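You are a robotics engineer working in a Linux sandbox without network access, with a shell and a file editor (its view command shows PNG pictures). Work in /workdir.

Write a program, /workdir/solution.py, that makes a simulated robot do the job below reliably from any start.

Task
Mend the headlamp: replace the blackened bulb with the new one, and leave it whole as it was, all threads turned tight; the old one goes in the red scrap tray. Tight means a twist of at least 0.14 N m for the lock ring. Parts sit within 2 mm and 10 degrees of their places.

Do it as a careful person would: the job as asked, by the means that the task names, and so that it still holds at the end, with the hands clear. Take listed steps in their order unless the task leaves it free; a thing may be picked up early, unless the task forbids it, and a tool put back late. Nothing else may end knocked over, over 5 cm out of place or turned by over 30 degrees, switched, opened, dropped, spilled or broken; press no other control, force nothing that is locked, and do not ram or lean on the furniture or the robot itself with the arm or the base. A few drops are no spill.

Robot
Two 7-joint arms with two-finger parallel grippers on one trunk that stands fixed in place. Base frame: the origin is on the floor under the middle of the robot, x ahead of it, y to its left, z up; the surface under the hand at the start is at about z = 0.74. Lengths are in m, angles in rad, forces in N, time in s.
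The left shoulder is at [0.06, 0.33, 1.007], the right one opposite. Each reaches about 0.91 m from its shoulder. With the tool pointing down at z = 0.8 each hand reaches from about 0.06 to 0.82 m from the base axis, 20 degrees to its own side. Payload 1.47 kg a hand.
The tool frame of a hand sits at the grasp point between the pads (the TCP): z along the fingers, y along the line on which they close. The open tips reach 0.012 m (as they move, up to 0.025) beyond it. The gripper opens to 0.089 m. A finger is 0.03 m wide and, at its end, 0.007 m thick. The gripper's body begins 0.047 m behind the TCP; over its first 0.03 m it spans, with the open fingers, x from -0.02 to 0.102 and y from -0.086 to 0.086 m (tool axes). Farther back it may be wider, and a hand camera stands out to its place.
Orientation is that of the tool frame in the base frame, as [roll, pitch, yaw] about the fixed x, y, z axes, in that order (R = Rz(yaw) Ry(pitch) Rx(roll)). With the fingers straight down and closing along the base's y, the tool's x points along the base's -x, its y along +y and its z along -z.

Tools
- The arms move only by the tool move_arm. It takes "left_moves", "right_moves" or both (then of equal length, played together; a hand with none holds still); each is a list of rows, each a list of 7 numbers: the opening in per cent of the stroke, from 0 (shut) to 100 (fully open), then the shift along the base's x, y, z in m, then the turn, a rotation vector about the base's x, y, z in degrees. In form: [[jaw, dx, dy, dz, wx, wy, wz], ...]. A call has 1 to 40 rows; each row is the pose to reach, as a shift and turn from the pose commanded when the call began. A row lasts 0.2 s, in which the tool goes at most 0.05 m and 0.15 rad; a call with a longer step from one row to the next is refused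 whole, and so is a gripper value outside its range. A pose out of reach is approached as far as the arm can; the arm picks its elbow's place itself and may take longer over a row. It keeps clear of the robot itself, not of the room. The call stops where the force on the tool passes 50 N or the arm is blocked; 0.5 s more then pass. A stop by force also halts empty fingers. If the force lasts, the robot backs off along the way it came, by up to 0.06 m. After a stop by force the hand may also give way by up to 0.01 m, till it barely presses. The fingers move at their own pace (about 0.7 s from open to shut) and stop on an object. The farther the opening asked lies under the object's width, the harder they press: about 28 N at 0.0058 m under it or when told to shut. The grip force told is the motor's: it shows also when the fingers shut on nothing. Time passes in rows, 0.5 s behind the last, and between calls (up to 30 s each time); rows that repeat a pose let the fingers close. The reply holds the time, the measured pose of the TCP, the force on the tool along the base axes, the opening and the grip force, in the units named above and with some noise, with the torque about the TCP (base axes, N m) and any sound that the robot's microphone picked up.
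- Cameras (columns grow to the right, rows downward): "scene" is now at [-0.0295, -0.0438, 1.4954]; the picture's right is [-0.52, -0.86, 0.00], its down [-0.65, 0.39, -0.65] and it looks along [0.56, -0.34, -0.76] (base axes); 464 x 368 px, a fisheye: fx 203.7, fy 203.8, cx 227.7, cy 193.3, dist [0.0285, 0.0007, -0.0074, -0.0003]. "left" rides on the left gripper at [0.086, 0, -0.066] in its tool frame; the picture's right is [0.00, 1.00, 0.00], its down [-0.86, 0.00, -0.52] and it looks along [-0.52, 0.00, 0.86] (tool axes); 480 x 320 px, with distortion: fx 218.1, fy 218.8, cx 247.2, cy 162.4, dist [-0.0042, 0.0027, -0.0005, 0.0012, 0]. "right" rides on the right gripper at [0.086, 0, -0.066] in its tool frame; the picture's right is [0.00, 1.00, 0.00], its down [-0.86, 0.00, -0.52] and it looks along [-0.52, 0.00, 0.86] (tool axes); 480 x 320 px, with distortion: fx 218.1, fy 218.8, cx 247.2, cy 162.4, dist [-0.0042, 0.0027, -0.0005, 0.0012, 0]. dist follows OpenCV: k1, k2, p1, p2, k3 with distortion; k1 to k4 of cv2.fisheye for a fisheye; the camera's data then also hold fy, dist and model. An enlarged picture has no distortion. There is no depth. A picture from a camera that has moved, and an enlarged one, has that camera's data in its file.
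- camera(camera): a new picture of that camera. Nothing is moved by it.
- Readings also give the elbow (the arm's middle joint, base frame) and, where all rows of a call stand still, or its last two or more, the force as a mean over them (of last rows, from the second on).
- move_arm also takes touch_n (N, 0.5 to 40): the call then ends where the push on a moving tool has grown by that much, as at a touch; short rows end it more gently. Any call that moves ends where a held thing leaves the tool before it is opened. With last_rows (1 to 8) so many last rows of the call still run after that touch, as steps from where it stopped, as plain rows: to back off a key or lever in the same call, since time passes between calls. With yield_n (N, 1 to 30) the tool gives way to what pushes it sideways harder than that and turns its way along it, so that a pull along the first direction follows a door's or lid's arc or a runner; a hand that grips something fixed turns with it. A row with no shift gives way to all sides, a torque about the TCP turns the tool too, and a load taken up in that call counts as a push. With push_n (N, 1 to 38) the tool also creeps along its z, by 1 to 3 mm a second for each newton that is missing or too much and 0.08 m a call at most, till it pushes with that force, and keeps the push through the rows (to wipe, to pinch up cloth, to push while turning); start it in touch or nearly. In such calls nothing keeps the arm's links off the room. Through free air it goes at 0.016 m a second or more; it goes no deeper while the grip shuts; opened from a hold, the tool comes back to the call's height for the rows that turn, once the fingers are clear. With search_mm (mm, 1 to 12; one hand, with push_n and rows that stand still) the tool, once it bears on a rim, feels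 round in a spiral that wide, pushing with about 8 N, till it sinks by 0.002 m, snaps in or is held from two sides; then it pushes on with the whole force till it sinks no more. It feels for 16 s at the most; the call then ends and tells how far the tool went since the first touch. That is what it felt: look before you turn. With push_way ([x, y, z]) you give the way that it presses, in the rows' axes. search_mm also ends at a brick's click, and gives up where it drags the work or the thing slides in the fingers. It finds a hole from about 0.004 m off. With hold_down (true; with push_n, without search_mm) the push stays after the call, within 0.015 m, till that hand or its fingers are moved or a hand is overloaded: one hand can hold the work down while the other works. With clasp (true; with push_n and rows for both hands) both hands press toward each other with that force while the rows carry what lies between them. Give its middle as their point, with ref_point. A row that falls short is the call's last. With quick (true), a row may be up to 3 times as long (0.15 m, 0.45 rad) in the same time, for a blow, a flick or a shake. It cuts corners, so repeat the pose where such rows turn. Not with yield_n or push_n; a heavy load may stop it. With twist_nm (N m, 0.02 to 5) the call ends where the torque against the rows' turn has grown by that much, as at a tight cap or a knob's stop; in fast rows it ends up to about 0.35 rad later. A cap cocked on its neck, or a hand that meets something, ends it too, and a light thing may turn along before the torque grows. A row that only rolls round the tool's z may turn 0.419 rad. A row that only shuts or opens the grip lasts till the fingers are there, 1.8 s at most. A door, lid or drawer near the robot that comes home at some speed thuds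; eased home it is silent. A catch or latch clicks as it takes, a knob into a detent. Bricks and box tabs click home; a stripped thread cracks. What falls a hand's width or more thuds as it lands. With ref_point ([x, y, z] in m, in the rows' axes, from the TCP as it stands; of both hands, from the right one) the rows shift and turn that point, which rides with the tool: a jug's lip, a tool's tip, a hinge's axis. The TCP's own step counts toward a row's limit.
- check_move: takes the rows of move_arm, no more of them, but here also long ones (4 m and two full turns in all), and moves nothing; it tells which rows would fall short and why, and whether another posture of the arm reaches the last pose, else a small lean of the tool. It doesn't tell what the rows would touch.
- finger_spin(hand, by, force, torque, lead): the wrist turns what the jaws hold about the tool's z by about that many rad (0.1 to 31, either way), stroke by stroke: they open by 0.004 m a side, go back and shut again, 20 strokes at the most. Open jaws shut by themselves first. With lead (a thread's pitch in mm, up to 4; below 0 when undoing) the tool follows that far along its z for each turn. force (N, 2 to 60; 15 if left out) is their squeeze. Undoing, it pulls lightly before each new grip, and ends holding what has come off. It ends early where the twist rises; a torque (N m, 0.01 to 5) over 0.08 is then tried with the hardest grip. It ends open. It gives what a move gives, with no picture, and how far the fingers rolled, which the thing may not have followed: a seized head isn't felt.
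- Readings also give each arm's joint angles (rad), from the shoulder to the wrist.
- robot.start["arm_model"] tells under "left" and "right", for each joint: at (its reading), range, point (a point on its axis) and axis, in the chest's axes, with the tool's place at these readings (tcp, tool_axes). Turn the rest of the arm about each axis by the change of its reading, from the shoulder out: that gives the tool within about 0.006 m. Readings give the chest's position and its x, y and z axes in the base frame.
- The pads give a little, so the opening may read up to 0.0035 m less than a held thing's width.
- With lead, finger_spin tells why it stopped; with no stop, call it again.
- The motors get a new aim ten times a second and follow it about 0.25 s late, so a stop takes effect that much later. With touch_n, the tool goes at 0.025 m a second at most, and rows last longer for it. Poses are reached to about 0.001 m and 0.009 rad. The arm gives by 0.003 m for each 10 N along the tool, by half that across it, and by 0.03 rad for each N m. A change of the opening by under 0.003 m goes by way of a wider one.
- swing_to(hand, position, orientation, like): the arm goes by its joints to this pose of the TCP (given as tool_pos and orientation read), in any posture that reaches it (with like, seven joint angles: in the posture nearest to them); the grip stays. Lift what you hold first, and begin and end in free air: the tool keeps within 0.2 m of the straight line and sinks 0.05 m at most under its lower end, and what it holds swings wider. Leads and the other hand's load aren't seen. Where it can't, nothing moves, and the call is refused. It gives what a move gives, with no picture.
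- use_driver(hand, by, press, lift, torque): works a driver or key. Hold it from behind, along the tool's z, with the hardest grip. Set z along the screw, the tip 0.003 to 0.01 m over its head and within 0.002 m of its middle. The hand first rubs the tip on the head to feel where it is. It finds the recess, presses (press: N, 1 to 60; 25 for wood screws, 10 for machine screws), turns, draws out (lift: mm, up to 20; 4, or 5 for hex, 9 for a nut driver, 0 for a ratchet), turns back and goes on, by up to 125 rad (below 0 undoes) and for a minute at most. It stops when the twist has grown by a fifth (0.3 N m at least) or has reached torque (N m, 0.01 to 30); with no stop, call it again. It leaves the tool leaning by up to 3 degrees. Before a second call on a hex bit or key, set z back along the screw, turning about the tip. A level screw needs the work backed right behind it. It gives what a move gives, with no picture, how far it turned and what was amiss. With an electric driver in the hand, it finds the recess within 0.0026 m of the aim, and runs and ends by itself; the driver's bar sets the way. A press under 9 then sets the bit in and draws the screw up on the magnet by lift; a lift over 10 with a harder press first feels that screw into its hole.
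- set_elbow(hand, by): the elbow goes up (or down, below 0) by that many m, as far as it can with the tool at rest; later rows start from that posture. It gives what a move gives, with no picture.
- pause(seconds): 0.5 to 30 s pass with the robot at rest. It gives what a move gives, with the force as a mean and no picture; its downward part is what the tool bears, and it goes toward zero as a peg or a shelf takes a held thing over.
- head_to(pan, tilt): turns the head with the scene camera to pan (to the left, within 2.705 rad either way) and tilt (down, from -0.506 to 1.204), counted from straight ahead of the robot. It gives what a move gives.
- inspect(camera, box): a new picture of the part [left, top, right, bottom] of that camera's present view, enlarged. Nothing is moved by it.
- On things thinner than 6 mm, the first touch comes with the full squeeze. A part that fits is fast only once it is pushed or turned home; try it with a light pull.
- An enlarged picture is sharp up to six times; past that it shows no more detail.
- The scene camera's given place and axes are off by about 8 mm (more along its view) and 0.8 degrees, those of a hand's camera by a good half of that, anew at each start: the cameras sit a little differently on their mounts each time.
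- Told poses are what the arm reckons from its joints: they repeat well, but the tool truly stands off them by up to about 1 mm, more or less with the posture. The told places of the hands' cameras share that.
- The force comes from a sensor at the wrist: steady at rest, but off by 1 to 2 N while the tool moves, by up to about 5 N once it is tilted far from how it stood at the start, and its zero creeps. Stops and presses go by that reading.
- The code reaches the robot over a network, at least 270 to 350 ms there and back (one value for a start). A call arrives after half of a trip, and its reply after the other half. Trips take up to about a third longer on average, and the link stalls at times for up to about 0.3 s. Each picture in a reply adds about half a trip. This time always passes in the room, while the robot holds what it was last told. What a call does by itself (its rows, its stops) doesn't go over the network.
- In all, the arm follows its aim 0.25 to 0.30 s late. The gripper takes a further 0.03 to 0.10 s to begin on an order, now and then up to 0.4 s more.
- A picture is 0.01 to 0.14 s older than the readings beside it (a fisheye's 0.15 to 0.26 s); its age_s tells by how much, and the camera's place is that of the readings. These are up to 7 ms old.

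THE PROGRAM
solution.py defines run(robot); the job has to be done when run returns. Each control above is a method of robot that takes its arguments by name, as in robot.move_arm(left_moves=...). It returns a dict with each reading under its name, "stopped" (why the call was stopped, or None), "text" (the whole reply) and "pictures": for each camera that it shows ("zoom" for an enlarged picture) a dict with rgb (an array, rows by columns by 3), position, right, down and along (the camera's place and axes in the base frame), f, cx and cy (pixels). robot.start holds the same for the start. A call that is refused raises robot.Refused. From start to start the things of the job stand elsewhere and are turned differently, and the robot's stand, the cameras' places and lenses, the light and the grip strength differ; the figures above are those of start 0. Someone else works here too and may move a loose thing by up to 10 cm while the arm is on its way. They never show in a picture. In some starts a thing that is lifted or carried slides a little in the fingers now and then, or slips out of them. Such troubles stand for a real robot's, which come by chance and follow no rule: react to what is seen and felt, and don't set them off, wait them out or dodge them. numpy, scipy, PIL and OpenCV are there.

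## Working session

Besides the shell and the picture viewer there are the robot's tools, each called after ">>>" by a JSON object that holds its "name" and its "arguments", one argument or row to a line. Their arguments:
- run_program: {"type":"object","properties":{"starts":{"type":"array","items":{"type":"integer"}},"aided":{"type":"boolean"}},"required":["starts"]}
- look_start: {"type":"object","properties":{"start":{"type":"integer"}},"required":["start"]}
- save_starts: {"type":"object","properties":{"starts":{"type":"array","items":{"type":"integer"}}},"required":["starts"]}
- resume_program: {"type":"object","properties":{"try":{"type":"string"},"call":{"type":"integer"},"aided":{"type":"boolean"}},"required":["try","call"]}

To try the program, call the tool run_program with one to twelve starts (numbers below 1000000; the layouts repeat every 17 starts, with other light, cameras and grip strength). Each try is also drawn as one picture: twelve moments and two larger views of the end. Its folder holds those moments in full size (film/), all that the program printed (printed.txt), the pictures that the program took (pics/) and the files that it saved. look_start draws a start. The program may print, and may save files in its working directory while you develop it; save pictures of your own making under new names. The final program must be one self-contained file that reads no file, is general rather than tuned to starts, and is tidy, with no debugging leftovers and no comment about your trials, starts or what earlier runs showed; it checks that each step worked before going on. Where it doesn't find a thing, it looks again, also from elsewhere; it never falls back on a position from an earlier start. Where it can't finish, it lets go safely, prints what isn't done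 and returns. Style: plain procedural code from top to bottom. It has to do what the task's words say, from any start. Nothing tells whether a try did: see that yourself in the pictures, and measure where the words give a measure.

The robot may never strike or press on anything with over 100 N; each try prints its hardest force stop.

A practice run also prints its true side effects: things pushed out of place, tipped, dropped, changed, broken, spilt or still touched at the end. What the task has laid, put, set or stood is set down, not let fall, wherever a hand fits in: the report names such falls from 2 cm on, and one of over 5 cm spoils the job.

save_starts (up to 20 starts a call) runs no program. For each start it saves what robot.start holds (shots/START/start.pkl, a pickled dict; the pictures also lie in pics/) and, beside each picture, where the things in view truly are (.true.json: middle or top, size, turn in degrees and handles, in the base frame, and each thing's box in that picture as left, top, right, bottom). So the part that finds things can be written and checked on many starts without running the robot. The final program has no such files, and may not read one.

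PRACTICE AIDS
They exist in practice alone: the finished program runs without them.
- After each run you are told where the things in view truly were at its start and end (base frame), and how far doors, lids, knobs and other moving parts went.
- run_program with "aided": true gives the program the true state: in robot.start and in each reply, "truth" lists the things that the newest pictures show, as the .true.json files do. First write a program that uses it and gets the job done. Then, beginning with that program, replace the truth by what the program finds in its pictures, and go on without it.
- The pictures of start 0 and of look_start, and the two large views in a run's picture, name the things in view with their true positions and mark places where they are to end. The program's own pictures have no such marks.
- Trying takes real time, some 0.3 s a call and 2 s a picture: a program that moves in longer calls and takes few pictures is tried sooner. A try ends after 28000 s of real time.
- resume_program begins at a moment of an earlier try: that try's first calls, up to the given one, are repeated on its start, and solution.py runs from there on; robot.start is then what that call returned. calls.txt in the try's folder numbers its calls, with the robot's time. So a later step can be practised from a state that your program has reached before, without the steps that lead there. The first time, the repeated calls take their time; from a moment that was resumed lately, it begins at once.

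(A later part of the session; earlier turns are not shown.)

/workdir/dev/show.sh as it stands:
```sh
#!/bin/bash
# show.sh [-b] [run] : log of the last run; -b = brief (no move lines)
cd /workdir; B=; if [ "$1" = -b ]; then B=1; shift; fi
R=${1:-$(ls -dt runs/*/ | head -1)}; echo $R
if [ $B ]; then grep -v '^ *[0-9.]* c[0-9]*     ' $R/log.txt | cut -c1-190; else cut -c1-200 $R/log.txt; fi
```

>>> {"name": "resume_program", "arguments": {
  "try": "runs/019_start14",
  "call": 267
}}

```text
start 14: the program ran to its end; ended at 779 s after 50 calls; force stops 0; side effects: none; picture: runs/020_start14/film.png
truly, at the start (base frame, m): new bulb middle [0.509, 0.168, 0.775], turned 125.0 degrees; rubber boot middle [0.66, -0.05, 0.859], turned -90.0 degrees; scrap top [0.66, -0.32, 0.744], turned -90.0 degrees; yellow marked input gear middle [0.34, 0.09, 0.748], turned -102.0 degrees; red scrap tray middle [0.66, -0.32, 0.755], turned -90.0 degrees
truly, at the end (base frame, m): rubber boot middle [0.66, -0.05, 0.859], turned -100.0 degrees; blackened bulb middle [0.671, -0.291, 0.762], turned -153.0 degrees; scrap top [0.66, -0.32, 0.744], turned -90.0 degrees; leaflet middle [0.871, -0.14, 0.873], turned -93.0 degrees; bulb block middle [0.7, 0.2, 0.765], turned -90.0 degrees; red scrap tray middle [0.66, -0.32, 0.755], turned -90.0 degrees; yellow marked input gear middle [0.34, 0.09, 0.748], turned -102.0 degrees
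```

```bash
cd /workdir; tail -2 runs/019_start14/calls.txt; dev/show.sh | cut -c8-250
```

```text
266 658.6 s move_arm
267 659.0 s inspect
0_start14/
c0 > recover right
c1     r 2  [460.4 -39.  835.1] tilt 1.0@1 yaw -125.8 q3 -2 q7 -19 roll 162 st 429 w 61.7 F [-0.4 -1.2  0.5] Mz 0.020   
c2     r 5  [460.5 -38.9 865.7] tilt 1.0@1 yaw -125.8 q3 -2 q7 -19 roll 162 st 436 w 61.7 F [-0.3 -1.   0.2] Mz 0.000   
c2 > find boot
c2 > examine boot False
c3     r 14  [480.1 -49.1 878.2] tilt 0.1@117 yaw 155.9 q3 -13 q7 56 roll 238 st 445 w 61.7 F [-0.2 -1.1  0. ] Mz 0.010   
c5     r 16  [467.1 -18.4 879. ] tilt 0.2@161 yaw -109.1 q3 0 q7 -33 roll 147 st 452 w 61.7 F [-0.1 -1.1  0.2] Mz 0.010   
c7     r 16  [438.7 -34.1 877.9] tilt 0.3@124 yaw -13.8 q3 10 q7 -126 roll 52 st 422 w 61.7 F [ 0.  -0.9  0.1] Mz 0.010   
c8 LOCATE boot 1 3 [453.2 -38.8 767.5] tilt 9.8@-41 yaw 0.0 sup 0.05  0.3s
c8 LOCATE boot 293 3 [464.4 -30.2 809.6] tilt 154.5@-80 yaw 6.3 sup 0.04  14.5s
c8 > examine boot True
c11     r 16  [511.5  36.  969.5] tilt 0.0@163 yaw -107.2 q3 -1 q7 -34 roll 146 st 547 w 61.7 F [-0.5 -1.   0.2] Mz 0.010   
c14     r 16  [551.9   7.7 957.4] tilt 0.1@66 yaw 156.4 q3 -17 q7 53 roll 238 st 557 w 61.7 F [-0.5 -0.9  0.3] Mz 0.010   
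c16 LOCATE boot 1 3 [515.9 -51.7 740.1] tilt 0.3@113 yaw 0.0 sup 0.58  0.2s
c16 > plan boot
c16   plan right tool [515.8 -51.4 800.8] tilt 0.3@113 yaw -120.0 slant 0 goal [659.8 -50.  832.6] tilt 0.0@0 yaw -9.7 2.2s
c16 > grasp right boot
c17     r 14  [515.6 -51.2 841.1] tilt 0.3@150 yaw -120.0 q3 -4 q7 -30 roll 151 st 465 w 61.7 F [-0.4 -0.9  0.4] Mz 0.010   
c18     r 2  [515.8 -51.2 839.9] tilt 0.3@150 yaw -120.0 q3 -4 q7 -30 roll 151 st 465 w 45.6 F [-0.3 -0.9  0.1] Mz 0.010   
c19 LOCATE boot 1 1 [516.5 -51.8 740. ] tilt 0.4@74 yaw 0.0 sup 0.70 moved [ 0.6 -0.1 -0. ] [-0.1  0.2  0. ] 0.1s
c20     r 3  [516.3 -51.  841.1] tilt 0.2@32 yaw -120.0 q3 -4 q7 -30 roll 151 st 467 w 45.6 F [-0.3 -1.   0.1] Mz 0.010   
c21     r 8 {'touch_n': 8} [516.9 -51.7 801.1] tilt 0.7@68 yaw -120.0 q3 -3 q7 -30 roll 151 st 463 w 45.6 F [-0.3 -1.   0.3] Mz 0.010   
c22     r 3  [516.7 -50.7 800.1] tilt 0.3@42 yaw -120.0 q3 -3 q7 -30 roll 151 st 462 w 45.6 F [-0.3 -1.1  0.2] Mz 0.000   
c23     r 2  [516.8 -50.7 800.3] tilt 0.3@42 yaw -120.0 q3 -3 q7 -30 roll 151 st 462 w 29.5 F [-0.1 -1.2  0.3] Mz 0.010   
c23 > lift right
c24     r 9 {'touch_n': 15} [516.6 -51.1 812.9] tilt 0.3@42 yaw -120.0 q3 -3 q7 -30 roll 151 st 463 w 29.5 F [-0.2 -1.  -0.2] Mz 0.010   
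c25     r 6  [517.1 -51.1 858.3] tilt 0.3@42 yaw -120.0 q3 -3 q7 -30 roll 151 st 471 w 29.5 F [-0.5 -1.  -0.3] Mz 0.000   
c26     r 7  [448.2 -92.6 957.8] tilt 0.4@24 yaw -120.0 q3 -3 q7 -28 roll 151 st 429 w 29.5 F [-0.4 -1.  -0.3] Mz 0.010   
c27     r 9  [638.1 -59.5 958.5] tilt 0.4@176 yaw -129.8 q3 -8 q7 -27 roll 155 st 595 w 29.5 F [-0.6 -0.7 -0.4] Mz 0.010   
c28     r 3  [659.9 -49.5 950.6] tilt 0.5@-27 yaw -129.8 q3 -7 q7 -28 roll 155 st 618 w 29.5 F [-0.3 -0.9 -0.3] Mz 0.010   
c28 > measure_in_hand right
c29 LOCATE boot 1 1 [658.8 -49.8 889.5] tilt 0.6@-29 yaw -9.8 sup 0.72 moved [-0.4  0.3 -0.9] [ 0.2  0.2 -0. ] 0.1s
c29   in hand [  0.8  -0.1 -61.1] tilt 0.1@88 yaw 120.0
c29 > lower right 4
c30     r 3  [660.6 -48.7 947.7] tilt 0.3@140 yaw -129.6 q3 -7 q7 -27 roll 155 st 616 w 29.5 F [-0.1 -0.9 -0.4] Mz 0.000   
c31     r 9 {'touch_n': 6} [660.  -49.9 905.6] tilt 0.3@-123 yaw -129.6 q3 -7 q7 -28 roll 155 st 603 w 29.5 F [-0.2 -0.8 -0.1] Mz 0.000   
c32     r 3  [660.  -48.8 905.5] tilt 0.3@121 yaw -129.6 q3 -7 q7 -28 roll 155 st 604 w 29.5 F [-0.4 -1.1 -0.3] Mz 0.000   
c33     r 18 {'touch_n': 4} [660.3 -49.4 893.4] tilt 0.3@92 yaw -129.6 q3 -7 q7 -28 roll 155 st 602 w 29.5 F [ 0.2 -1.1 -0.8] Mz 0.010 stopped in row 16 (right hand): the force on the tool chan
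c33   over -0.3
c34     r 5 {'push_n': 6} [660.3 -49.4 893.4] tilt 0.2@111 yaw -129.6 q3 -7 q7 -28 roll 155 st 602 w 29.5 F [-3.1 -2.5  5.9] Mz -0.010   
c34 over -0.3
c35     r 5 {'push_n': 10} [660.4 -49.4 893.4] tilt 0.2@140 yaw -129.6 q3 -7 q7 -28 roll 155 st 601 w 29.5 F [-5.2 -3.9 10.6] Mz -0.010   
c35 over -0.3
c36     r 5 {'push_n': 14} [660.4 -49.4 893.4] tilt 0.2@169 yaw -129.7 q3 -7 q7 -28 roll 155 st 601 w 29.5 F [-7.5 -4.7 14.1] Mz -0.010   
c36 over -0.3
c37     r 5 {'push_n': 18} [660.4 -49.4 893.4] tilt 0.3@-180 yaw -129.7 q3 -7 q7 -28 roll 155 st 601 w 29.5 F [-9.7 -5.8 18.1] Mz 0.000   
c37 over -0.3
c38     r 5 {'push_n': 24} [660.4 -49.4 893.3] tilt 0.5@-168 yaw -129.7 q3 -7 q7 -28 roll 155 st 599 w 29.5 F [-12.3  -6.9  23.1] Mz -0.020   
c38 over -0.4
c39     r 13 {'touch_n': 3} [660.4 -49.4 893.3] tilt 0.4@-178 yaw -129.7 q3 -6 q7 -28 roll 155 st 600 w 29.5 F [-3.8 -2.1  1. ] Mz 0.000 stopped in row 13 (right hand): the force on the tool ch
c39 stopped in row 13 (right hand): the force on the tool changed by as much as was asked; the commanded pose now lies on the row's line, as far along as the tool got
c40     r 5 {'push_n': 14} [660.4 -49.4 893.3] tilt 0.5@-168 yaw -129.7 q3 -6 q7 -28 roll 155 st 599 w 29.5 F [-9.9 -5.1 14.1] Mz -0.010   
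c40 > release right
c41     r 2  [660.3 -49.4 893.3] tilt 0.5@-168 yaw -129.7 q3 -6 q7 -28 roll 155 st 599 w 46.5 F [-0.4 -0.3  0. ] Mz 0.010   
c42     r 7  [660.7 -49.5 923.5] tilt 0.5@-168 yaw -129.7 q3 -6 q7 -27 roll 155 st 607 w 46.5 F [ 0.  -0.7  0. ] Mz 0.000   
c42 > find boot
c42 > examine boot False
c43     r 15  [677.7 -62.8 971.1] tilt 0.1@-125 yaw 145.0 q3 -19 q7 53 roll 238 st 633 w 46.5 F [-0.5 -1.2  0.2] Mz 0.010   
c45     r 16  [666.5 -33.6 972.4] tilt 3.0@-157 yaw -119.9 q3 -3 q7 -35 roll 146 st 622 w 46.5 F [-0.3 -0.7  0.1] Mz 0.010   
c47     r 16  [640.1 -40.9 971.6] tilt 0.1@171 yaw -25.0 q3 11 q7 -125 roll 52 st 610 w 46.5 F [-0.3 -0.9 -0.1] Mz 0.000   
c48 LOCATE boot 1 3 [660.  -50.2 832.5] tilt 0.2@55 yaw 0.0 sup 0.68  0.3s
c48 END tray [ 673.7 -296.6  744. ] tilt 0.0@0 yaw 90.0
c48 END boot [660.  -50.2 832.5] tilt 0.2@55 yaw 0.0
c48 END lamp [659.8 -50.  853.3] tilt 0.0@0 yaw -179.7
c48 END socket [659.8 -50.  853.3] tilt 0.0@0 yaw -179.7
c48 END new bulb [660.  -50.1 853.1] tilt 0.1@57 yaw 180.0
c48 END ring [660.  -48.9 856.9] tilt 0.3@-46 yaw -133.0
c48 END old bulb [ 671.2 -302.1  764.5] tilt 70.8@-102 yaw 145.7
```

```bash
cd /workdir && ls && ls dev runs && cat src/a_head.py src/b_arm.py src/c_see.py
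```

```text
dev
final.py
pics
runs
shots
solution.py
src
start0
dev:
base.py
build.sh
bulbs.pkl
cal009.pkl
cal009all.pkl
calib_fing.py
calib_fing2.py
calib_fing3.py
calib_tex.py
dims1.py
e1.py
eng.py
fing.pkl
lib.py
mont.py
resume.py
show.sh
survey.py
tail.py

runs:
002_start0
003_start0
003_start14
003_start9
005_start14
006_start14
007_start14
008_start14
009_start12
009_start3
009_start5
009_start8
010_start14
011_start17
011_start26
012_start18
012_start19
012_start20
012_start21
012_start22
012_start23
012_start24
012_start25
013_start27
013_start28
013_start29
013_start30
013_start31
013_start32
013_start33
014_start14
015_start14
016_start14
017_start14
018_start14
019_start14
020_start14
"""Replace the blackened bulb of a headlamp.

The boot is pulled off, the lock ring undone and the old bulb laid in the tray; the new bulb is
seated in its slots, the ring turned tight and the boot pushed home. Parts are located by fitting
their shapes to the edges in the pictures. Poses are 4 x 4 matrices in metres, angles in degrees.
"""
from functools import lru_cache

import cv2
import numpy as np
from scipy.spatial import cKDTree
from scipy.spatial.transform import Rotation

MM = 0.001
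TABLE = 0.74
LAMP_HEIGHT = 0.145

SIDE = {"left": 1, "right": -1}
SHOULDER = {"left": np.array([0.06, 0.33, 1.007]), "right": np.array([0.06, -0.33, 1.007])}
STROKE = 0.0888
MAX_STRETCH = 0.635
HOVER = 0.058
STAND_OFF = 0.04

robot = None
state = {}
things = {}


class Setback(Exception):
    """A step went wrong, and may be tried again."""


class GiveUp(Exception):
    """The job cannot be carried on."""


# ---------------------------------------------------------------- geometry

def shift(x=0.0, y=0.0, z=0.0):
    pose = np.eye(4)
    pose[:3, 3] = x, y, z
    return pose


def turn(x=0.0, y=0.0, z=0.0):
    """Pose that turns by the rotation vector (x, y, z)."""
    pose = np.eye(4)
    pose[:3, :3] = Rotation.from_rotvec([x, y, z], degrees=True).as_matrix()
    return pose


def inverse(pose):
    return np.linalg.inv(pose)


def place(pose):
    return pose[:3, 3].copy()


def apply(pose, points):
    return np.asarray(points) @ pose[:3, :3].T + pose[:3, 3]


def rotation_vector(pose):
    return Rotation.from_matrix(pose[:3, :3]).as_rotvec(degrees=True)


def bearing(vector):
    return np.degrees(np.arctan2(vector[1], vector[0]))


def wrap(angle):
    return (angle + 180) % 360 - 180


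def tilt(pose):
    return np.degrees(np.arccos(np.clip(pose[2, 2], -1, 1)))


def length(vectors):
    return np.linalg.norm(vectors, axis=-1)


def grid(*axes):
    return np.stack(np.meshgrid(*axes, indexing="ij"), -1).reshape(-1, len(axes))


def span(half, step):
    count = int(round(half / step))
    return np.arange(-count, count + 1) * step


def lean(towards, angle):
    """Turn that tips the vertical by the angle towards a bearing."""
    return turn(z=towards) @ turn(y=angle) @ turn(z=-towards)


def lean_and_yaw(pose):
    """Split an orientation into a lean of its z axis (a rotation vector) after a yaw."""
    leaning = lean(bearing(pose[:3, 2]), tilt(pose))
    return rotation_vector(leaning), bearing((leaning.T @ pose)[:3, 0])


FINGERS_DOWN = turn(y=180)


# ---------------------------------------------------------------- arms

def tool(hand):
    reply = state["reply"]
    pose = shift(*reply[hand + "_tool_pos"])
    pose[:3, :3] = Rotation.from_euler("xyz", reply[hand + "_orientation"]).as_matrix()
    return pose


def reading(hand, name):
    return np.array(state["reply"][hand + "_" + name])


def finger_reach(width):
    """How far the finger tips stand beyond the TCP at this opening."""
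    return np.sqrt(0.055 ** 2 - (width / 2 - 0.009) ** 2) - 0.030


def wrist_point(hand, pose):
    along = pose[:3, 2]
    point = place(pose) - 0.247 * along
    outward = point - SHOULDER[hand]
    outward -= (outward @ along) * along
    return point - 0.076 * outward / length(outward)


def stretch(hand, pose):
    return length(wrist_point(hand, pose) - SHOULDER[hand])


def roll(hand, pose):
    """The hand's roll, 0 to 360; the last joint has its stops where the camera faces the shoulder."""
    yaw = lean_and_yaw(pose @ FINGERS_DOWN)[1]
    return SIDE[hand] * (yaw - bearing(place(pose) - SHOULDER[hand])) % 360


def in_reach(hand, pose, spare=0.0):
    margin = 18 + 0.4 * tilt(pose @ FINGERS_DOWN)
    return stretch(hand, pose) < MAX_STRETCH + spare and margin < roll(hand, pose) < 360 - margin


def hand_pose(hand, point, rolled, leaning=0.0):
    """Tool pose at a point, with this roll, and the wrist leaning back towards the shoulder."""
    outward = bearing(point - SHOULDER[hand])
    return shift(*point) @ lean(outward, -leaning) @ turn(z=outward + SIDE[hand] * rolled) @ FINGERS_DOWN


def between(hand, start, goal, step, joint=None):
    """Poses on the straight way from start to goal, rolling the way that avoids the last joint's stops."""
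    joint = roll(hand, start) - 180 if joint is None else joint
    rolling = roll(hand, goal) - roll(hand, start)
    rolling -= 360 * round((joint + rolling + 180 - roll(hand, goal)) / 360)
    swinging = wrap(bearing(place(goal) - SHOULDER[hand]) - bearing(place(start) - SHOULDER[hand]))
    yawing = SIDE[hand] * rolling + swinging
    lean_0, yaw_0 = lean_and_yaw(start @ FINGERS_DOWN)
    leaning = lean_and_yaw(goal @ FINGERS_DOWN)[0] - lean_0
    way = place(goal) - place(start)
    count = int(max(length(way) / step, (length(leaning) + abs(yawing)) / 7)) + 1
    return [shift(*place(start) + part * way) @ turn(*lean_0 + part * leaning) @ turn(z=yaw_0 + part * yawing)
            @ FINGERS_DOWN for part in np.arange(1, count + 1) / count]


def play(hand, poses, **options):
    """Move through the poses with the present opening. Returns why the arm stopped short, if it did."""
    opening = float(np.clip(100 * state["opening"][hand] / STROKE, 0, 100))
    start = tool(hand)
    for first in range(0, len(poses), 40):
        part = poses[first:first + 40]
        rows = [[opening, *(place(pose) - place(start)).tolist(), *rotation_vector(pose @ inverse(start)).tolist()]
                for pose in part]
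        state["reply"] = robot.move_arm(**{hand + "_moves": rows}, **options)
        if state["held"] and reading(hand, "width") < PARTS[state["held"]]["width"] - 6 * MM:
            raise Setback(f"the {state['held']} has slipped out of the fingers")
        if state["reply"]["stopped"]:
            return state["reply"]["stopped"]
        start = part[-1]
    return None


def move(hand, goal, step=0.03, **options):
    poses = between(hand, tool(hand), goal, step, np.degrees(reading(hand, "joint angles")[6]))
    return play(hand, poses + poses[-1:] * 2, **options)


def set_opening(hand, width):
    state["opening"][hand] = width
    play(hand, [tool(hand)] * 2)
# ---------------------------------------------------------------- pictures

def told_camera(picture):
    pose = shift(*picture["position"])
    axes = np.c_[picture["right"], picture["down"], picture["along"]]
    pose[:3, :3] = Rotation.from_matrix(axes).as_matrix()
    return pose


def make_view(picture, camera):
    """An enlarged picture with its camera's pose, ready for measuring."""
    tones = cv2.GaussianBlur(16 * np.sqrt(picture["rgb"].astype(np.float32)), (0, 0), 1.0)
    return {"camera": camera, "f": picture["f"], "centre": np.array([picture["cx"], picture["cy"]]),
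            "rgb": picture["rgb"], "tones": tones, "gradients": {}}


def project(view, points):
    local = (np.asarray(points) - view["camera"][:3, 3]) @ view["camera"][:3, :3]
    return view["centre"] + view["f"] * local[..., :2] / np.maximum(local[..., 2:], 1e-3)


def on_level(view, pixels, height):
    """Where the rays through these pixels meet a level plane."""
    flat = (np.atleast_2d(pixels) - view["centre"]) / view["f"]
    rays = np.c_[flat, np.ones(len(flat))] @ view["camera"][:3, :3].T
    return place(view["camera"]) + rays * (height - view["camera"][2, 3]) / np.minimum(rays[:, 2:], -1e-3)


def sample(image, pixels):
    flat = pixels.reshape(-1, 2).astype(np.float32)
    padded = np.resize(flat, (len(flat) // 1024 + 1, 1024, 2))
    values = cv2.remap(image, padded, None, cv2.INTER_LINEAR).reshape(-1, *image.shape[2:])
    return values[:len(flat)].reshape(*pixels.shape[:-1], *image.shape[2:])


def in_picture(view, pixels):
    return ((pixels > 3) & (pixels < np.array(view["rgb"].shape[1::-1]) - 4)).all(-1)


def hand_view(hand, point, half):
    """Enlarged picture by a hand's camera of what lies within `half` of a point."""
    lens = state["lens"][hand]
    camera = tool(hand) @ state["mount"][hand]
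    local = apply(inverse(camera), point)
    size = np.array(lens["rgb"].shape[1::-1])
    extent = size / 2 * min(1.0, 2 * half * lens["f"] / local[2] / size[1])
    middle = np.clip([lens["cx"], lens["cy"]] + lens["f"] * local[:2] / local[2], extent, size - extent)
    box = np.r_[middle - extent, middle + extent].round().astype(int).tolist()
    return make_view(robot.inspect(camera=hand, box=box)["pictures"]["zoom"], camera)


def head_view(point, zoom):
    """Enlarged picture by the head's camera round a point."""
    lens = state["lens"]["scene"]
    local = apply(inverse(told_camera(lens)), point)
    off_axis = np.arctan2(length(local[:2]), local[2])
    size = np.array(lens["rgb"].shape[1::-1])
    extent = size / 2 / zoom
    middle = [lens["cx"], lens["cy"]] + lens["f"] * off_axis * local[:2] / length(local[:2])
    middle = np.clip(middle, extent, size - extent)
    box = np.r_[middle - extent, middle + extent].round().astype(int).tolist()
    picture = robot.inspect(camera="scene", box=box)["pictures"]["zoom"]
    return make_view(picture, told_camera(picture))
```

```bash
cd /workdir && cat src/d_fit.py src/e_find.py
```

```text
# ---------------------------------------------------------------- shapes

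def line(start, end, count):
    """Points along a straight edge, each with the edge's direction."""
    start, end = np.array(start, float), np.array(end, float)
    points = start + (np.arange(count)[:, None] + 0.5) / count * (end - start)
    return np.c_[points, np.tile((end - start) / length(end - start), (count, 1))]


def circle(radius, height, count=48):
    angle = (np.arange(count) + 0.5) * 2 * np.pi / count
    x, y, zero = np.cos(angle), np.sin(angle), np.zeros(count)
    return np.c_[radius * x, radius * y, zero + height, -y, x, zero]


def carry(pose, edges):
    return np.c_[apply(pose, edges[:, :3]), edges[:, 3:] @ pose[:3, :3].T]


def box_edges(low, high, count):
    corners = grid(*zip(low, high))
    return np.vstack([line(a, b, count) for a in corners for b in corners
                      if (a != b).sum() == 1 and (b - a).sum() > 1.0])


def box_points(low, high):
    return grid(*[np.linspace(a, b, int(np.sqrt(b - a) / 2) + 2) for a, b in zip(low, high)])


def box_distance(points, low, high):
    beyond = np.maximum(np.array(low) - points, points - np.array(high))
    return length(np.maximum(beyond, 0)) + np.minimum(beyond.max(-1), 0)


def solid(profile=(), rings=(), sides=(), boxes=(), slots=(), count=4):
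    """A shape, given in mm: a turned profile of (radius, height), with boxes added and slots cut.

    Rings and sides number the profile's corners and stretches that show as edges. A box is
    (bearing, low corner, high corner), a slot (bearing, half width, depth).
    """
    shape = {"boxes": boxes, "slots": slots, "sides": [profile[k] + profile[k + 1] for k in sides], "field": None}
    if profile:
        corners = np.array(profile, float)
        shape["bottom"] = corners[:, 1].min() - 40
        cells = ((np.vstack([corners, corners[::-1] * [-1, 1]]) - [0, shape["bottom"]]) * 10).round().astype(np.int32)
        filled = cv2.fillPoly(np.zeros(cells.max(0)[::-1] + 400, np.uint8), [cells], 1)
        outer, inner = (cv2.distanceTransform(mask, cv2.DIST_L2, 5) for mask in (1 - filled, filled))
        shape["field"] = (outer - inner + filled) / 10
    edges = [np.zeros((0, 6))] + [circle(*profile[k]) for k in rings]
    edges += [carry(turn(z=angle), box_edges(low, high, count)) for angle, low, high in boxes]
    edges += [carry(turn(z=angle), line([16, y, z], [21.5, y, z], 6))
              for angle, half, depth in slots for y in (-half, half) for z in (0, -depth)]
    edges = np.vstack(edges)
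    shape["edges"] = edges[abs(distance(shape, edges[:, :3] * MM)) < 0.2 * MM] * [MM, MM, MM, 1, 1, 1]
    shape["points"] = MM * np.vstack([circle(*corner, 12)[:, :3] for corner in profile]
                                     + [apply(turn(z=angle), box_points(low, high)) for angle, low, high in boxes])
    return shape


def distance(shape, points):
    """Signed distance of points, given in the shape's frame, from its surface."""
    points = points / MM
    result = np.full(points.shape[:-1], 1000.0)
    if shape["field"] is not None:
        rows, columns = shape["field"].shape
        row = np.clip((points[..., 2] - shape["bottom"]) * 10 + 0.5, 0, rows - 1).astype(int)
        column = np.minimum(length(points[..., :2]) * 10 + 0.5, columns - 1).astype(int)
        result = shape["field"][row, column]
    for angle, low, high in shape["boxes"]:
        result = np.minimum(result, box_distance(points @ turn(z=angle)[:3, :3], low, high))
    for angle, half, depth in shape["slots"]:
        result = np.maximum(result, -box_distance(points @ turn(z=angle)[:3, :3], (0, -half, -depth), (99, half, 99)))
    return result * MM


def outline(shape, pose, view, others=()):
    """The edges of a shape, in its own frame, that a camera sees past it and past other shapes."""
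    eye = apply(inverse(pose), place(view["camera"]))
    edges = [shape["edges"]]
    for r0, z0, r1, z1 in np.array(shape["sides"]).reshape(-1, 4) * MM:
        grazing = np.degrees(np.arccos(np.clip((r0 + (r1 - r0) * (eye[2] - z0) / (z1 - z0)) / length(eye[:2]), -1, 1)))
        edges += [carry(turn(z=bearing(eye) + way * grazing), line([r0, 0, z0], [r1, 0, z1], 10)) for way in (1, -1)]
    edges = np.vstack(edges)
    rays = eye - edges[:, :3]
    steps = 0.5 * MM * 1.22 ** np.arange(26)
    passed = edges[:, None, :3] + steps[:, None] * (rays / length(rays)[:, None])[:, None]
    seen = distance(shape, passed).min(1) > -0.2 * MM
    for other, other_pose in others:
        seen &= distance(other, apply(inverse(other_pose) @ pose, passed)).min(1) > -0.2 * MM
    return edges[seen]


BULB_PROFILE = [(0, 17.75), (7.95, 17.75), (8.95, 16.75), (8.95, 0), (14.8, 0), (14.8, -3.25), (10.9, -3.25),
                (9.45, -12.3), (8, -12.3), (8, -38), (5.5, -44), (0, -46)]
TABS = [(0, 4.0), (112, 3.0), (-112, 3.0)]
BULB_BODY = solid(BULB_PROFILE, rings=(2, 3, 4, 5, 7), sides=(2, 6, 8))
BULB = solid(BULB_PROFILE, rings=(2, 3, 4, 5, 7), sides=(2, 6, 8),
             boxes=[(angle, (14.3, -half, -3.25), (20.5, half, 0)) for angle, half in TABS]
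             + [(angle, (5.2, -3.5, 17.75), (6.0, 3.5, 24.75)) for angle in (180, 90, -90)])
SOCKET = solid([(11.4, -30), (11.4, -3.78), (15.4, -3.78), (15.4, 0), (22, 0), (22, -14.3), (27.5, -14.3),
                (27.5, -21.5), (27.5, -30)], rings=(1, 3, 4, 6), sides=(4,),
               slots=[(angle, half + 0.5, 3.78) for angle, half in TABS])
RING = solid([(11.1, -3), (11.1, 0), (26.4, 0), (27, -1), (27, -15.2), (22.5, -15.2), (22.5, -3)],
             rings=(1, 2, 4), sides=(3,))
BOOT = solid([(0, 51.5), (15.5, 51.5), (15, 49), (15, 34), (31.5, 27), (31.5, 4), (32.4, 4), (32.4, 0), (0, 0)],
             rings=(1, 4, 7), sides=(2, 4))
LAMP = solid([(0, -20.7), (28, -20.7), (48.6, -30.7), (61, -41.7), (79, -69.7), (79, -86.7), (84.5, -86.7),
              (84.5, -96.7), (0, -96.7)], rings=(6,), boxes=[(0, (-95, -95, -113.7), (95, 95, -96.7))], count=16)
TRAY = solid(boxes=[(angle, (half - 4, -across, 0), (half, across, 26))
                    for angle, half, across in ((0, 70, 55), (90, 55, 70), (180, 70, 55), (270, 55, 70))])
FINGER_EDGES = np.vstack([line(np.multiply(a, [1, way, 1]) * MM, np.multiply(b, [1, way, 1]) * MM, 12)
                          for way in (1, -1) for a, b in [
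                              ((-8.97, 43.85, 9.83), (9.02, 44.11, 10.34)),
                              ((-13.61, 44.1, 3.47), (-14.68, 44.54, -21.49)),
                              ((16.21, 51.23, 7.48), (15.92, 51.45, -1.52)),
                              ((15.58, 47.4, 10.29), (15.56, 49.9, 10.31)),
                              ((8.02, 58.28, -4.51), (8.05, 58.37, -21.5))]])


@lru_cache
def gripper(width, fingers_only=False):
    """The hand's shape in the tool frame, at an opening given in mm."""
    pad, tip = width / 2, finger_reach(width * MM) / MM
    finger = [((-10, pad, tip - 5), (10, pad + 8, tip)), ((-15.5, pad, tip - 40), (15.5, pad + 13.5, tip - 6))]
    body = [((-16, 0, -47), (16, pad + 42, tip - 45)), ((-36, 0, -150), (36, 62, -47))]
    boxes = [(angle, *box) for angle in (0, 180) for box in finger + ([] if fingers_only else body)]
    return solid(boxes=boxes + ([] if fingers_only else [(0, (36, -24, -100), (104, 24, -47))]))


# ---------------------------------------------------------------- fitting shapes to pictures

def project_edges(view, points, directions):
    """Pixels of edge points, and the unit normals of the edges in the picture."""
    pixels = project(view, points)
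    along = project(view, points + 0.1 * MM * directions) - pixels
    return pixels, along[..., ::-1] * [1, -1] / (length(along)[..., None] + 1e-9)


def edge_support(view, points, directions, blur, contrast=12):
    """For each edge point, -1 to 1: how well the picture has an edge of that direction there."""
    if blur not in view["gradients"]:
        tones = cv2.GaussianBlur(view["tones"], (0, 0), blur)
        gx, gy = cv2.Sobel(tones, -1, 1, 0) / 8, cv2.Sobel(tones, -1, 0, 1) / 8
        tensor = np.dstack([(gx * gx).mean(2), (gx * gy).mean(2), (gy * gy).mean(2)])
        view["gradients"][blur] = tensor * np.float32(2 * np.pi * (1 + blur ** 2))
    pixels, normals = project_edges(view, points, directions)
    xx, xy, yy = np.moveaxis(sample(view["gradients"][blur], pixels), -1, 0)
    across = xx * normals[..., 0] ** 2 + 2 * xy * normals[..., 0] * normals[..., 1] + yy * normals[..., 1] ** 2
    return np.tanh((np.sqrt(np.maximum(across, 0)) - np.sqrt(np.maximum(xx + yy - across, 0))) / contrast)


def match(edges, view, half, step, blur, contrast=12):
    """The shift across the line of sight at which a picture supports the edges best, and that support."""
    shifts = grid(span(half, step), span(half, step), [0]) @ view["camera"][:3, :3].T
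    scores = edge_support(view, edges[:, :3] + shifts[:, None], edges[:, 3:], blur, contrast).sum(1) / (len(edges) + 1)
    return shifts[scores.argmax()], scores.max()


def nearest_edges(view, edges, reach):
    """For each edge point, the picture's likeliest edge within `reach` pixels across it."""
    pixels, normals = project_edges(view, edges[:, :3], edges[:, 3:])
    offsets = span(reach + 1, 0.5)
    across = pixels[:, None] + offsets[:, None] * normals[:, None]
    tones = sum(sample(view["tones"], across + way * normals[:, None, ::-1] * [1, -1]) for way in (-1.5, 0, 1.5)) / 3
    slope = length(tones[:, 2:] - tones[:, :-2])
    before, at, after = slope[:, :-2], slope[:, 1:-1], slope[:, 2:]
    merit = np.sqrt(at) * np.exp(-0.5 * (offsets[2:-2] / reach) ** 2) * (at >= before) * (at >= after)
    best = np.arange(len(edges)), merit.argmax(1)
    offset = offsets[2:-2][best[1]] + 0.25 * (before - after)[best] / np.minimum((before - 2 * at + after)[best], -1e-6)
    found = (merit[best] > 0) & (at[best] > 2) & in_picture(view, pixels)
    return (pixels + offset[:, None] * normals)[found], normals[found], found


def fit(edges_of, pose, views, shifts, slack, wobble=0.4):
    """Refine a pose till its edges lie on those in the pictures. Returns it with its support.

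    The slack is how far the pose may well be off: along the base's axes in mm, then about its own. Each
    picture has a small shift of its own, as the arm stands a little off its reading in each posture.
    """
    def varied(change):
        return shift(*(change[:3] + change[6:]) * MM) @ pose @ turn(*change[3:6])

    change = np.r_[np.zeros(6), np.ravel(shifts) / MM]
    stiffness = 1 / np.r_[slack, np.full(3 * len(views), wobble)] ** 2
    parts = [np.r_[0:6, 6 + 3 * k:9 + 3 * k] for k in range(len(views))]
    for reach in (6, 4, 3, 2):
        edges = [edges_of(varied(change[part]), view) for view, part in zip(views, parts)]
        matches = [nearest_edges(view, carry(varied(change[part]), own), reach)
                   for view, part, own in zip(views, parts, edges)]
        for _ in range(3):
            curvature, gradient = np.diag(stiffness), stiffness * change
            for view, part, own, (pixels, normals, found) in zip(views, parts, edges, matches):
                misses = np.array([((project(view, apply(varied(trial), own[found, :3])) - pixels) * normals).sum(1)
                                   for trial in change[part] + 0.01 * np.eye(10, 9, -1)])
                slopes = (misses[1:] - misses[0]) / 0.01
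                weighted = 0.5 * slopes / (1 + (misses[0] / max(0.7, reach / 4)) ** 2)
                curvature[np.ix_(part, part)] += weighted @ slopes.T
                gradient[part] += weighted @ misses[0]
            change -= np.linalg.solve(curvature, gradient)
    scores = [match(carry(varied(change[part]), own), view, 0, 1, 0.5)[1] for view, part, own in zip(views, parts, edges)]
    return varied(np.r_[change[:6], 0, 0, 0]), np.mean(scores)


def locate(shape, guesses, views, half, slack, others=()):
    """Search the pictures round each guessed pose, and refine the likeliest. Returns pose and support."""
    def edges_of(pose, view):
        return outline(shape, pose, view, others)

    pixel = length(place(guesses[0]) - place(views[0]["camera"])) / views[0]["f"]
    blur = max(1.5, round(half / 10 / pixel))
    trials = [(guess, [match(carry(guess, edges_of(guess, view)), view, half, 1.3 * blur * pixel, blur)
                       for view in views]) for guess in guesses]
    trials.sort(key=lambda trial: -sum(score for _, score in trial[1]))
    return max((fit(edges_of, guess, views, [moved for moved, _ in matches], slack) for guess, matches in trials[:5]),
               key=lambda result: result[1])


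def finger_offset(views):
    """Where the open fingers seem to be in the tool frame, in pictures by a camera at its told place."""
    camera = views[0]["camera"]
    shifts = grid(*[span(16 * MM, 1.4 * MM)] * 3)
    scores = sum(edge_support(view, FINGER_EDGES[:, :3] + shifts[:, None], FINGER_EDGES[:, 3:], 3, 60).sum(1)
                 for view in views)
    edges = carry(inverse(camera), FINGER_EDGES)
    pose, score = fit(lambda pose, view: edges, shift(*shifts[scores.argmax()]) @ camera, views,
                      np.zeros((len(views), 3)), [9, 9, 9, 0.6, 0.6, 0.6], wobble=0.01)
    return pose @ inverse(camera), score


# ---------------------------------------------------------------- what stands out in a picture

def disc(radius, thickness=-1):
    radius = int(radius)
    return cv2.circle(np.zeros((2 * radius + 1,) * 2, np.uint8), (radius, radius), radius, 1, thickness)


def pixels_per_mm(view):
    middle = on_level(view, np.array(view["rgb"].shape[1::-1]) / 2, TABLE + 0.04)[0]
    return view["f"] * MM / length(middle - place(view["camera"]))


def log_colours(view):
    return np.log(cv2.GaussianBlur(view["rgb"].astype(np.float32), (0, 0), 1.0) + 6)


def brass(view):
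    """Map of small patches that are yellower than their surroundings, as a bulb's blades are."""
    scale, colours = pixels_per_mm(view), log_colours(view)
    small = cv2.morphologyEx(colours[..., :2].min(2) - colours[..., 2], cv2.MORPH_TOPHAT, disc(7 * scale)) ** 2
    return cv2.GaussianBlur(small, (0, 0), 3.5 * scale) - 3.5 * cv2.GaussianBlur(small, (0, 0), 12 * scale)


def paleness(view, sign=1):
    """Map of patches the size of the ring that are paler than everything round them."""
    scale = pixels_per_mm(view)
    tone = sign * cv2.GaussianBlur(log_colours(view).mean(2), (0, 0), 12 * scale)
    return tone - cv2.dilate(tone, disc(60 * scale, 1))


def darkness(view):
    return paleness(view, -1)


def seen_in(view, measure, points):
    """A view's measure at the points; not a number where it does not show them."""
    pixels = project(view, points)
    return np.where(in_picture(view, pixels), sample(measure(view), pixels), np.nan)


def largest_patch(mask):
    """Pixels of the largest connected part of a mask."""
    _, labels = cv2.connectedComponents(cv2.morphologyEx(mask.astype(np.uint8), cv2.MORPH_OPEN, disc(1)))
    return np.argwhere(labels == 1 + np.bincount(labels.ravel(), minlength=2)[1:].argmax())[:, ::-1]


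def tray_in(view):
    """Pose of the red tray's floor, with x along its length; None if the picture does not show it."""
    colours = log_colours(view)
    pixels = largest_patch(colours[..., 0] - colours[..., 1] > 0.7)
    if len(pixels) < 100:
        return None
    middle, size, angle = cv2.minAreaRect(on_level(view, pixels, TABLE + 0.02)[:, :2].astype(np.float32))
    return shift(*middle, TABLE + 0.004) @ turn(z=angle + 90 * (size[1] > size[0]))


# Of each part: the width at which it is held, the height in its frame that the fingers must stay
# above, the height of what stands out in a picture, and the support that a fit must have.
PARTS = {
    "boot": {"shape": BOOT, "width": 0.030, "floor": 0.034, "mark": 0.026, "measure": darkness, "support": 0.45},
    "ring": {"shape": RING, "width": 0.055, "floor": -0.0152, "mark": -0.005, "measure": paleness, "support": 0.45},
    "old bulb": {"shape": BULB, "width": 0.018, "floor": 0.0, "mark": 0.021, "measure": brass, "support": 0.35},
    "new bulb": {"shape": BULB, "width": 0.018, "floor": 0.0, "mark": 0.021, "measure": brass, "support": 0.35},
}
SHAPES = {"lamp": LAMP, "socket": SOCKET, "tray": TRAY, **{name: part["shape"] for name, part in PARTS.items()}}
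SEAT = {"boot": shift(z=-20.7 * MM), "ring": shift(z=3.2 * MM), "bulb": shift(z=-0.55 * MM)}


def mark(name, pose):
    return apply(pose, [0, 0, PARTS[name]["mark"]])


def standing(but=()):
    """Shapes and poses of the things that are known and not in the hand."""
    return [(SHAPES[name], pose) for name, pose in things.items() if name != state["held"] and name not in but]


# ---------------------------------------------------------------- moving clear of things

def clearance(points, but=()):
    """The least distance of the points from the table and from what stands on it."""
    gaps = [points[:, 2].min() - TABLE - (0 if "lamp" in things else LAMP_HEIGHT)]
    gaps += [np.maximum(area.query(points[:, :2])[0], points[:, 2] - top).min() for area, top in state["clutter"]]
    gaps += [distance(shape, apply(inverse(pose), points)).min() for shape, pose in standing(but)]
    return min(gaps)


def hand_points(hand):
    """Points all over the hand and what it holds, in the tool frame."""
    points = gripper(round(float(reading(hand, "width")) / MM))["points"]
    if state["held"]:
        points = np.vstack([points, apply(state["in hand"], SHAPES[state["held"]]["points"])])
    return points


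def travel(hand, goal):
    """Go to a pose, rising and drawing back on the way as far as is needed to pass everything."""
    def drawn_back(pose, height):
        rise = max(0.0, height - pose[2, 3])
        inward = (SHOULDER[hand] - place(pose)) * [1, 1, 0]
        return shift(*(0.6 * rise + 0.2 * (height - lowest)) * inward / length(inward) + [0, 0, rise]) @ pose

    start, points = tool(hand), hand_points(hand)
    lowest = min(start[2, 3], goal[2, 3])
    wanted = min(0.02, 0.9 * clearance(apply(start, points)), 0.9 * clearance(apply(goal, points)))
    routes = []
    for height in lowest + np.arange(0, 0.25, 0.02):
        stops = [start, drawn_back(start, height), drawn_back(goal, height), goal]
        poses = [pose for a, b in zip(stops, stops[1:]) for pose in between(hand, a, b, 0.02)]
        routes.append((min(min(clearance(apply(pose, points)) - wanted, MAX_STRETCH + 0.012 - stretch(hand, pose))
                           for pose in poses), stops))
        if routes[-1][0] >= 0:
            break
    for stop in max(routes, key=lambda route: route[0])[1][1:]:
        if not near(tool(hand), stop, 2 * MM, 1) and move(hand, stop):
            raise Setback(f"the {hand} arm was stopped on its way")
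        if abs(reading(hand, "joint angles")[2]) > 0.45:
            state["reply"] = robot.set_elbow(hand=hand, by=0.2)
    if not near(tool(hand), goal, 8 * MM, 3):
        state["unreached"].append(goal)
        raise Setback(f"the {hand} arm fell short of its goal")


def near(pose, other, far, angle):
    return length(place(pose) - place(other)) < far and length(rotation_vector(pose @ inverse(other))) < angle


def rest_pose(hand):
    return hand_pose(hand, np.array([0.40, 0.50 * SIDE[hand], 1.03]), 45)


def rest(hand):
    if not near(tool(hand), rest_pose(hand), 0.01, 5):
        travel(hand, rest_pose(hand))


def use_hand(hand):
    """Bring the other hand out of the way. On first use, find the camera's true place from the fingers."""
    rest("right" if hand == "left" else "left")
    state["hand"] = hand
    for y in (0.25, 0.35, 0.15):
        if hand in state["calibrated"]:
            return
        travel(hand, hand_pose(hand, np.array([0.40, y * SIDE[hand], 0.97]), 45))
        views = [hand_view(hand, apply(tool(hand), [0, way * 0.05, -0.005]), 0.036) for way in (1, -1)]
        offset, support = finger_offset([dict(view, camera=state["mount"][hand]) for view in views])
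        if support > 0.35:
            state["mount"][hand] = inverse(offset) @ state["mount"][hand]
            state["calibrated"].add(hand)


def nearer_hand(point):
    return "left" if point[1] > 0.015 else "right"


# ---------------------------------------------------------------- looking for things

def survey():
    """Map the table from the head's camera: the tray, the leaflet, and whatever else stands there."""
    for hand in SIDE:
        rest(hand)
    robot.head_to(pan=0.0, tilt=0.85)
    state["lens"]["scene"] = robot.camera(camera="scene")["pictures"]["scene"]
    view = head_view([0.55, 0.0, TABLE], 1.7)
    xs, ys = np.arange(0.2, 1.15, 0.005), span(0.7, 0.005)
    cells = grid(xs, ys, [TABLE]).reshape(len(xs), len(ys), 3)
    colours = sample(log_colours(view), project(view, cells))
    colours -= np.median(colours[20:110, 70:210], axis=(0, 1))
    tone = colours.mean(2)
    paper = cv2.fillConvexPoly(np.zeros(tone.shape, np.uint8), cv2.convexHull(largest_patch(tone > 0.42)), 1) > 0
    state["coloured"] = cells[length(colours - tone[..., None]) > 0.2]
    state["clutter"] = [(cKDTree(cells[paper][:, :2]), TABLE + 0.28)]
    things["tray"] = tray_in(view)
    if things["tray"] is None:
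        del things["tray"]
        raise GiveUp("the scrap tray is not in sight")


def note_clutter():
    """Coloured things other than the lamp and the tray count as obstacles."""
    cells = state["coloured"]
    other = (abs(cells - place(things["lamp"]))[:, :2].max(1) > 0.135) & (length(cells - place(things["tray"])) > 0.125)
    state["clutter"].append((cKDTree(cells[other, :2]), TABLE + 0.05))


def unclaimed(name, points):
    """Which points do not belong to another part that looks the same."""
    twins = [mark(other, pose) for other, pose in things.items() if other != name and SHAPES[other] is SHAPES[name]]
    return np.all([length((points - twin)[:, :2]) > 0.035 for twin in twins] + [np.ones(len(points), bool)], axis=0)


def spots_from_head(name, height):
    """The likeliest places of a part, as the head's camera sees them."""
    for hand in SIDE:
        rest(hand)
    points = grid(np.arange(0.26, 0.9, 0.003), np.arange(-0.5, 0.6, 0.003), [height])
    views = [head_view([x, y, TABLE], 4) for x, y in grid([0.42, 0.74], [-0.28, 0.05, 0.38])]
    scores = np.nan_to_num(np.fmax.reduce([seen_in(view, PARTS[name]["measure"], points) for view in views]))
    scores *= unclaimed(name, points)
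    for _ in range(3):
        spot = points[scores.argmax()]
        scores *= length(points - spot) > 0.08
        yield spot


def viewpoint(hand, point, rolled):
    """A free pose with this roll from which the hand's camera looks straight at a point."""
    points = hand_points(hand)
    for leaning, far in sorted(grid(np.arange(0, 50, 3), [0.21, 0.24, 0.27, 0.3]).tolist(), key=lambda v: v[0] + 300 * v[1]):
        pose = hand_pose(hand, point, rolled, leaning)
        camera = pose @ state["mount"][hand]
        pose = shift(*point - apply(camera, [0, 0, far])) @ pose
        if in_reach(hand, pose) and clearance(apply(pose, points)) > 0.025:
            return pose
    return None


def views_round(name, spot, hunt):
    """Close pictures of a spot from three sides. When hunting, it moves to what looks most like the part."""
    hand = nearer_hand(spot)
    use_hand(hand)
    heights = TABLE + np.arange(0.005 if "lamp" in things else 0.11, LAMP_HEIGHT, 0.003)
    points = grid(spot[0] + span(0.13, 0.003), spot[1] + span(0.13, 0.003), heights)
    points = points[unclaimed(name, points)]
    views, votes = [], -0.002 * length(points - spot)
    for rolled in (50, 145, 240)[::1 if roll(hand, tool(hand)) < 145 else -1]:
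        pose = viewpoint(hand, spot, rolled)
        if pose is not None:
            travel(hand, pose)
            if hunt:
                scores = np.nan_to_num(seen_in(hand_view(hand, spot, 0.14), PARTS[name]["measure"], points))
                votes = votes + np.sqrt(np.maximum(scores, 0))
                spot = points[votes.argmax()]
            views.append(hand_view(hand, spot, 0.055))
    return views, spot


def recognise(name, guesses, views):
    """Fit a part to pictures from guesses of its axis. Returns pose and support."""
    others = standing(but=[name])
    if SHAPES[name] is not BULB:
        return locate(SHAPES[name], guesses, views, 20 * MM, [20, 20, 20, 8, 8, 1], others)
    pose, _ = locate(BULB_BODY, guesses, views, 9 * MM, [9, 9, 9, 8, 8, 1], others)
    return locate(BULB, [pose @ turn(z=angle) for angle in range(0, 360, 6)], views, 3 * MM, [5] * 6, others)


def examine(name, spot, hunt):
    """The part's pose if it is at this spot, upright or lying any other way; else None."""
    views, spot = views_round(name, spot, hunt)
    if len(views) < 2:
        return None
    guesses = [shift(*spot) @ lean(towards, leaning) @ shift(z=-PARTS[name]["mark"]) for leaning in range(0, 181, 12)
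               for towards in np.linspace(0, 360, 1 + int(30 * np.sin(np.radians(leaning))), endpoint=False)]
    pose, support = recognise(name, guesses[:1], views)
    guesses = [pose for pose in guesses[1:] if apply(pose, SHAPES[name]["points"])[:, 2].min() > TABLE - 0.02]
    if guesses and (support < PARTS[name]["support"] + 0.1 or tilt(pose) > 3):
        pose, support = max((pose, support), recognise(name, guesses, views), key=lambda result: result[1])
    return pose if support > PARTS[name]["support"] else None


def places_to_look(name, expected):
    """Spots where a part may be, the likeliest first, each with whether to hunt round it."""
    if expected is not None:
        yield mark(name, expected), False
        yield mark(name, expected), True
    for spot in spots_from_head(name, TABLE + (0.04 if "lamp" in things else 0.12)):
        yield spot, True
    middle = things["lamp"][:2, 3] if "lamp" in things else [0.6, 0.0]
    for x, y in sorted(grid([-0.32, -0.1, 0.12], [-0.33, -0.11, 0.11, 0.33]).tolist(), key=length):
        yield np.array([middle[0] + x, middle[1] + y, TABLE + 0.04]), True


def find(name):
    for spot, hunt in places_to_look(name, things.get(name)):
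        pose = examine(name, spot, hunt)
        if pose is not None:
            things[name] = pose
            state["seen"].add(name)
            return
    raise GiveUp(f"the {name} cannot be found")


def glance(hand, name, pose, half, slack):
    """Fit a thing in one picture from where the hand is. Returns pose and support."""
    view = hand_view(hand, apply(pose, SHAPES[name]["points"].mean(0)), 0.042)
    others = standing(but=[name]) + [(gripper(round(float(reading(hand, "width")) / MM), True), tool(hand))]
    if state["held"] not in (None, name):
        others.append((SHAPES[state["held"]], tool(hand) @ state["in hand"]))
    return locate(SHAPES[name], pose if isinstance(pose, list) else [pose], [view], half, slack, others)
```

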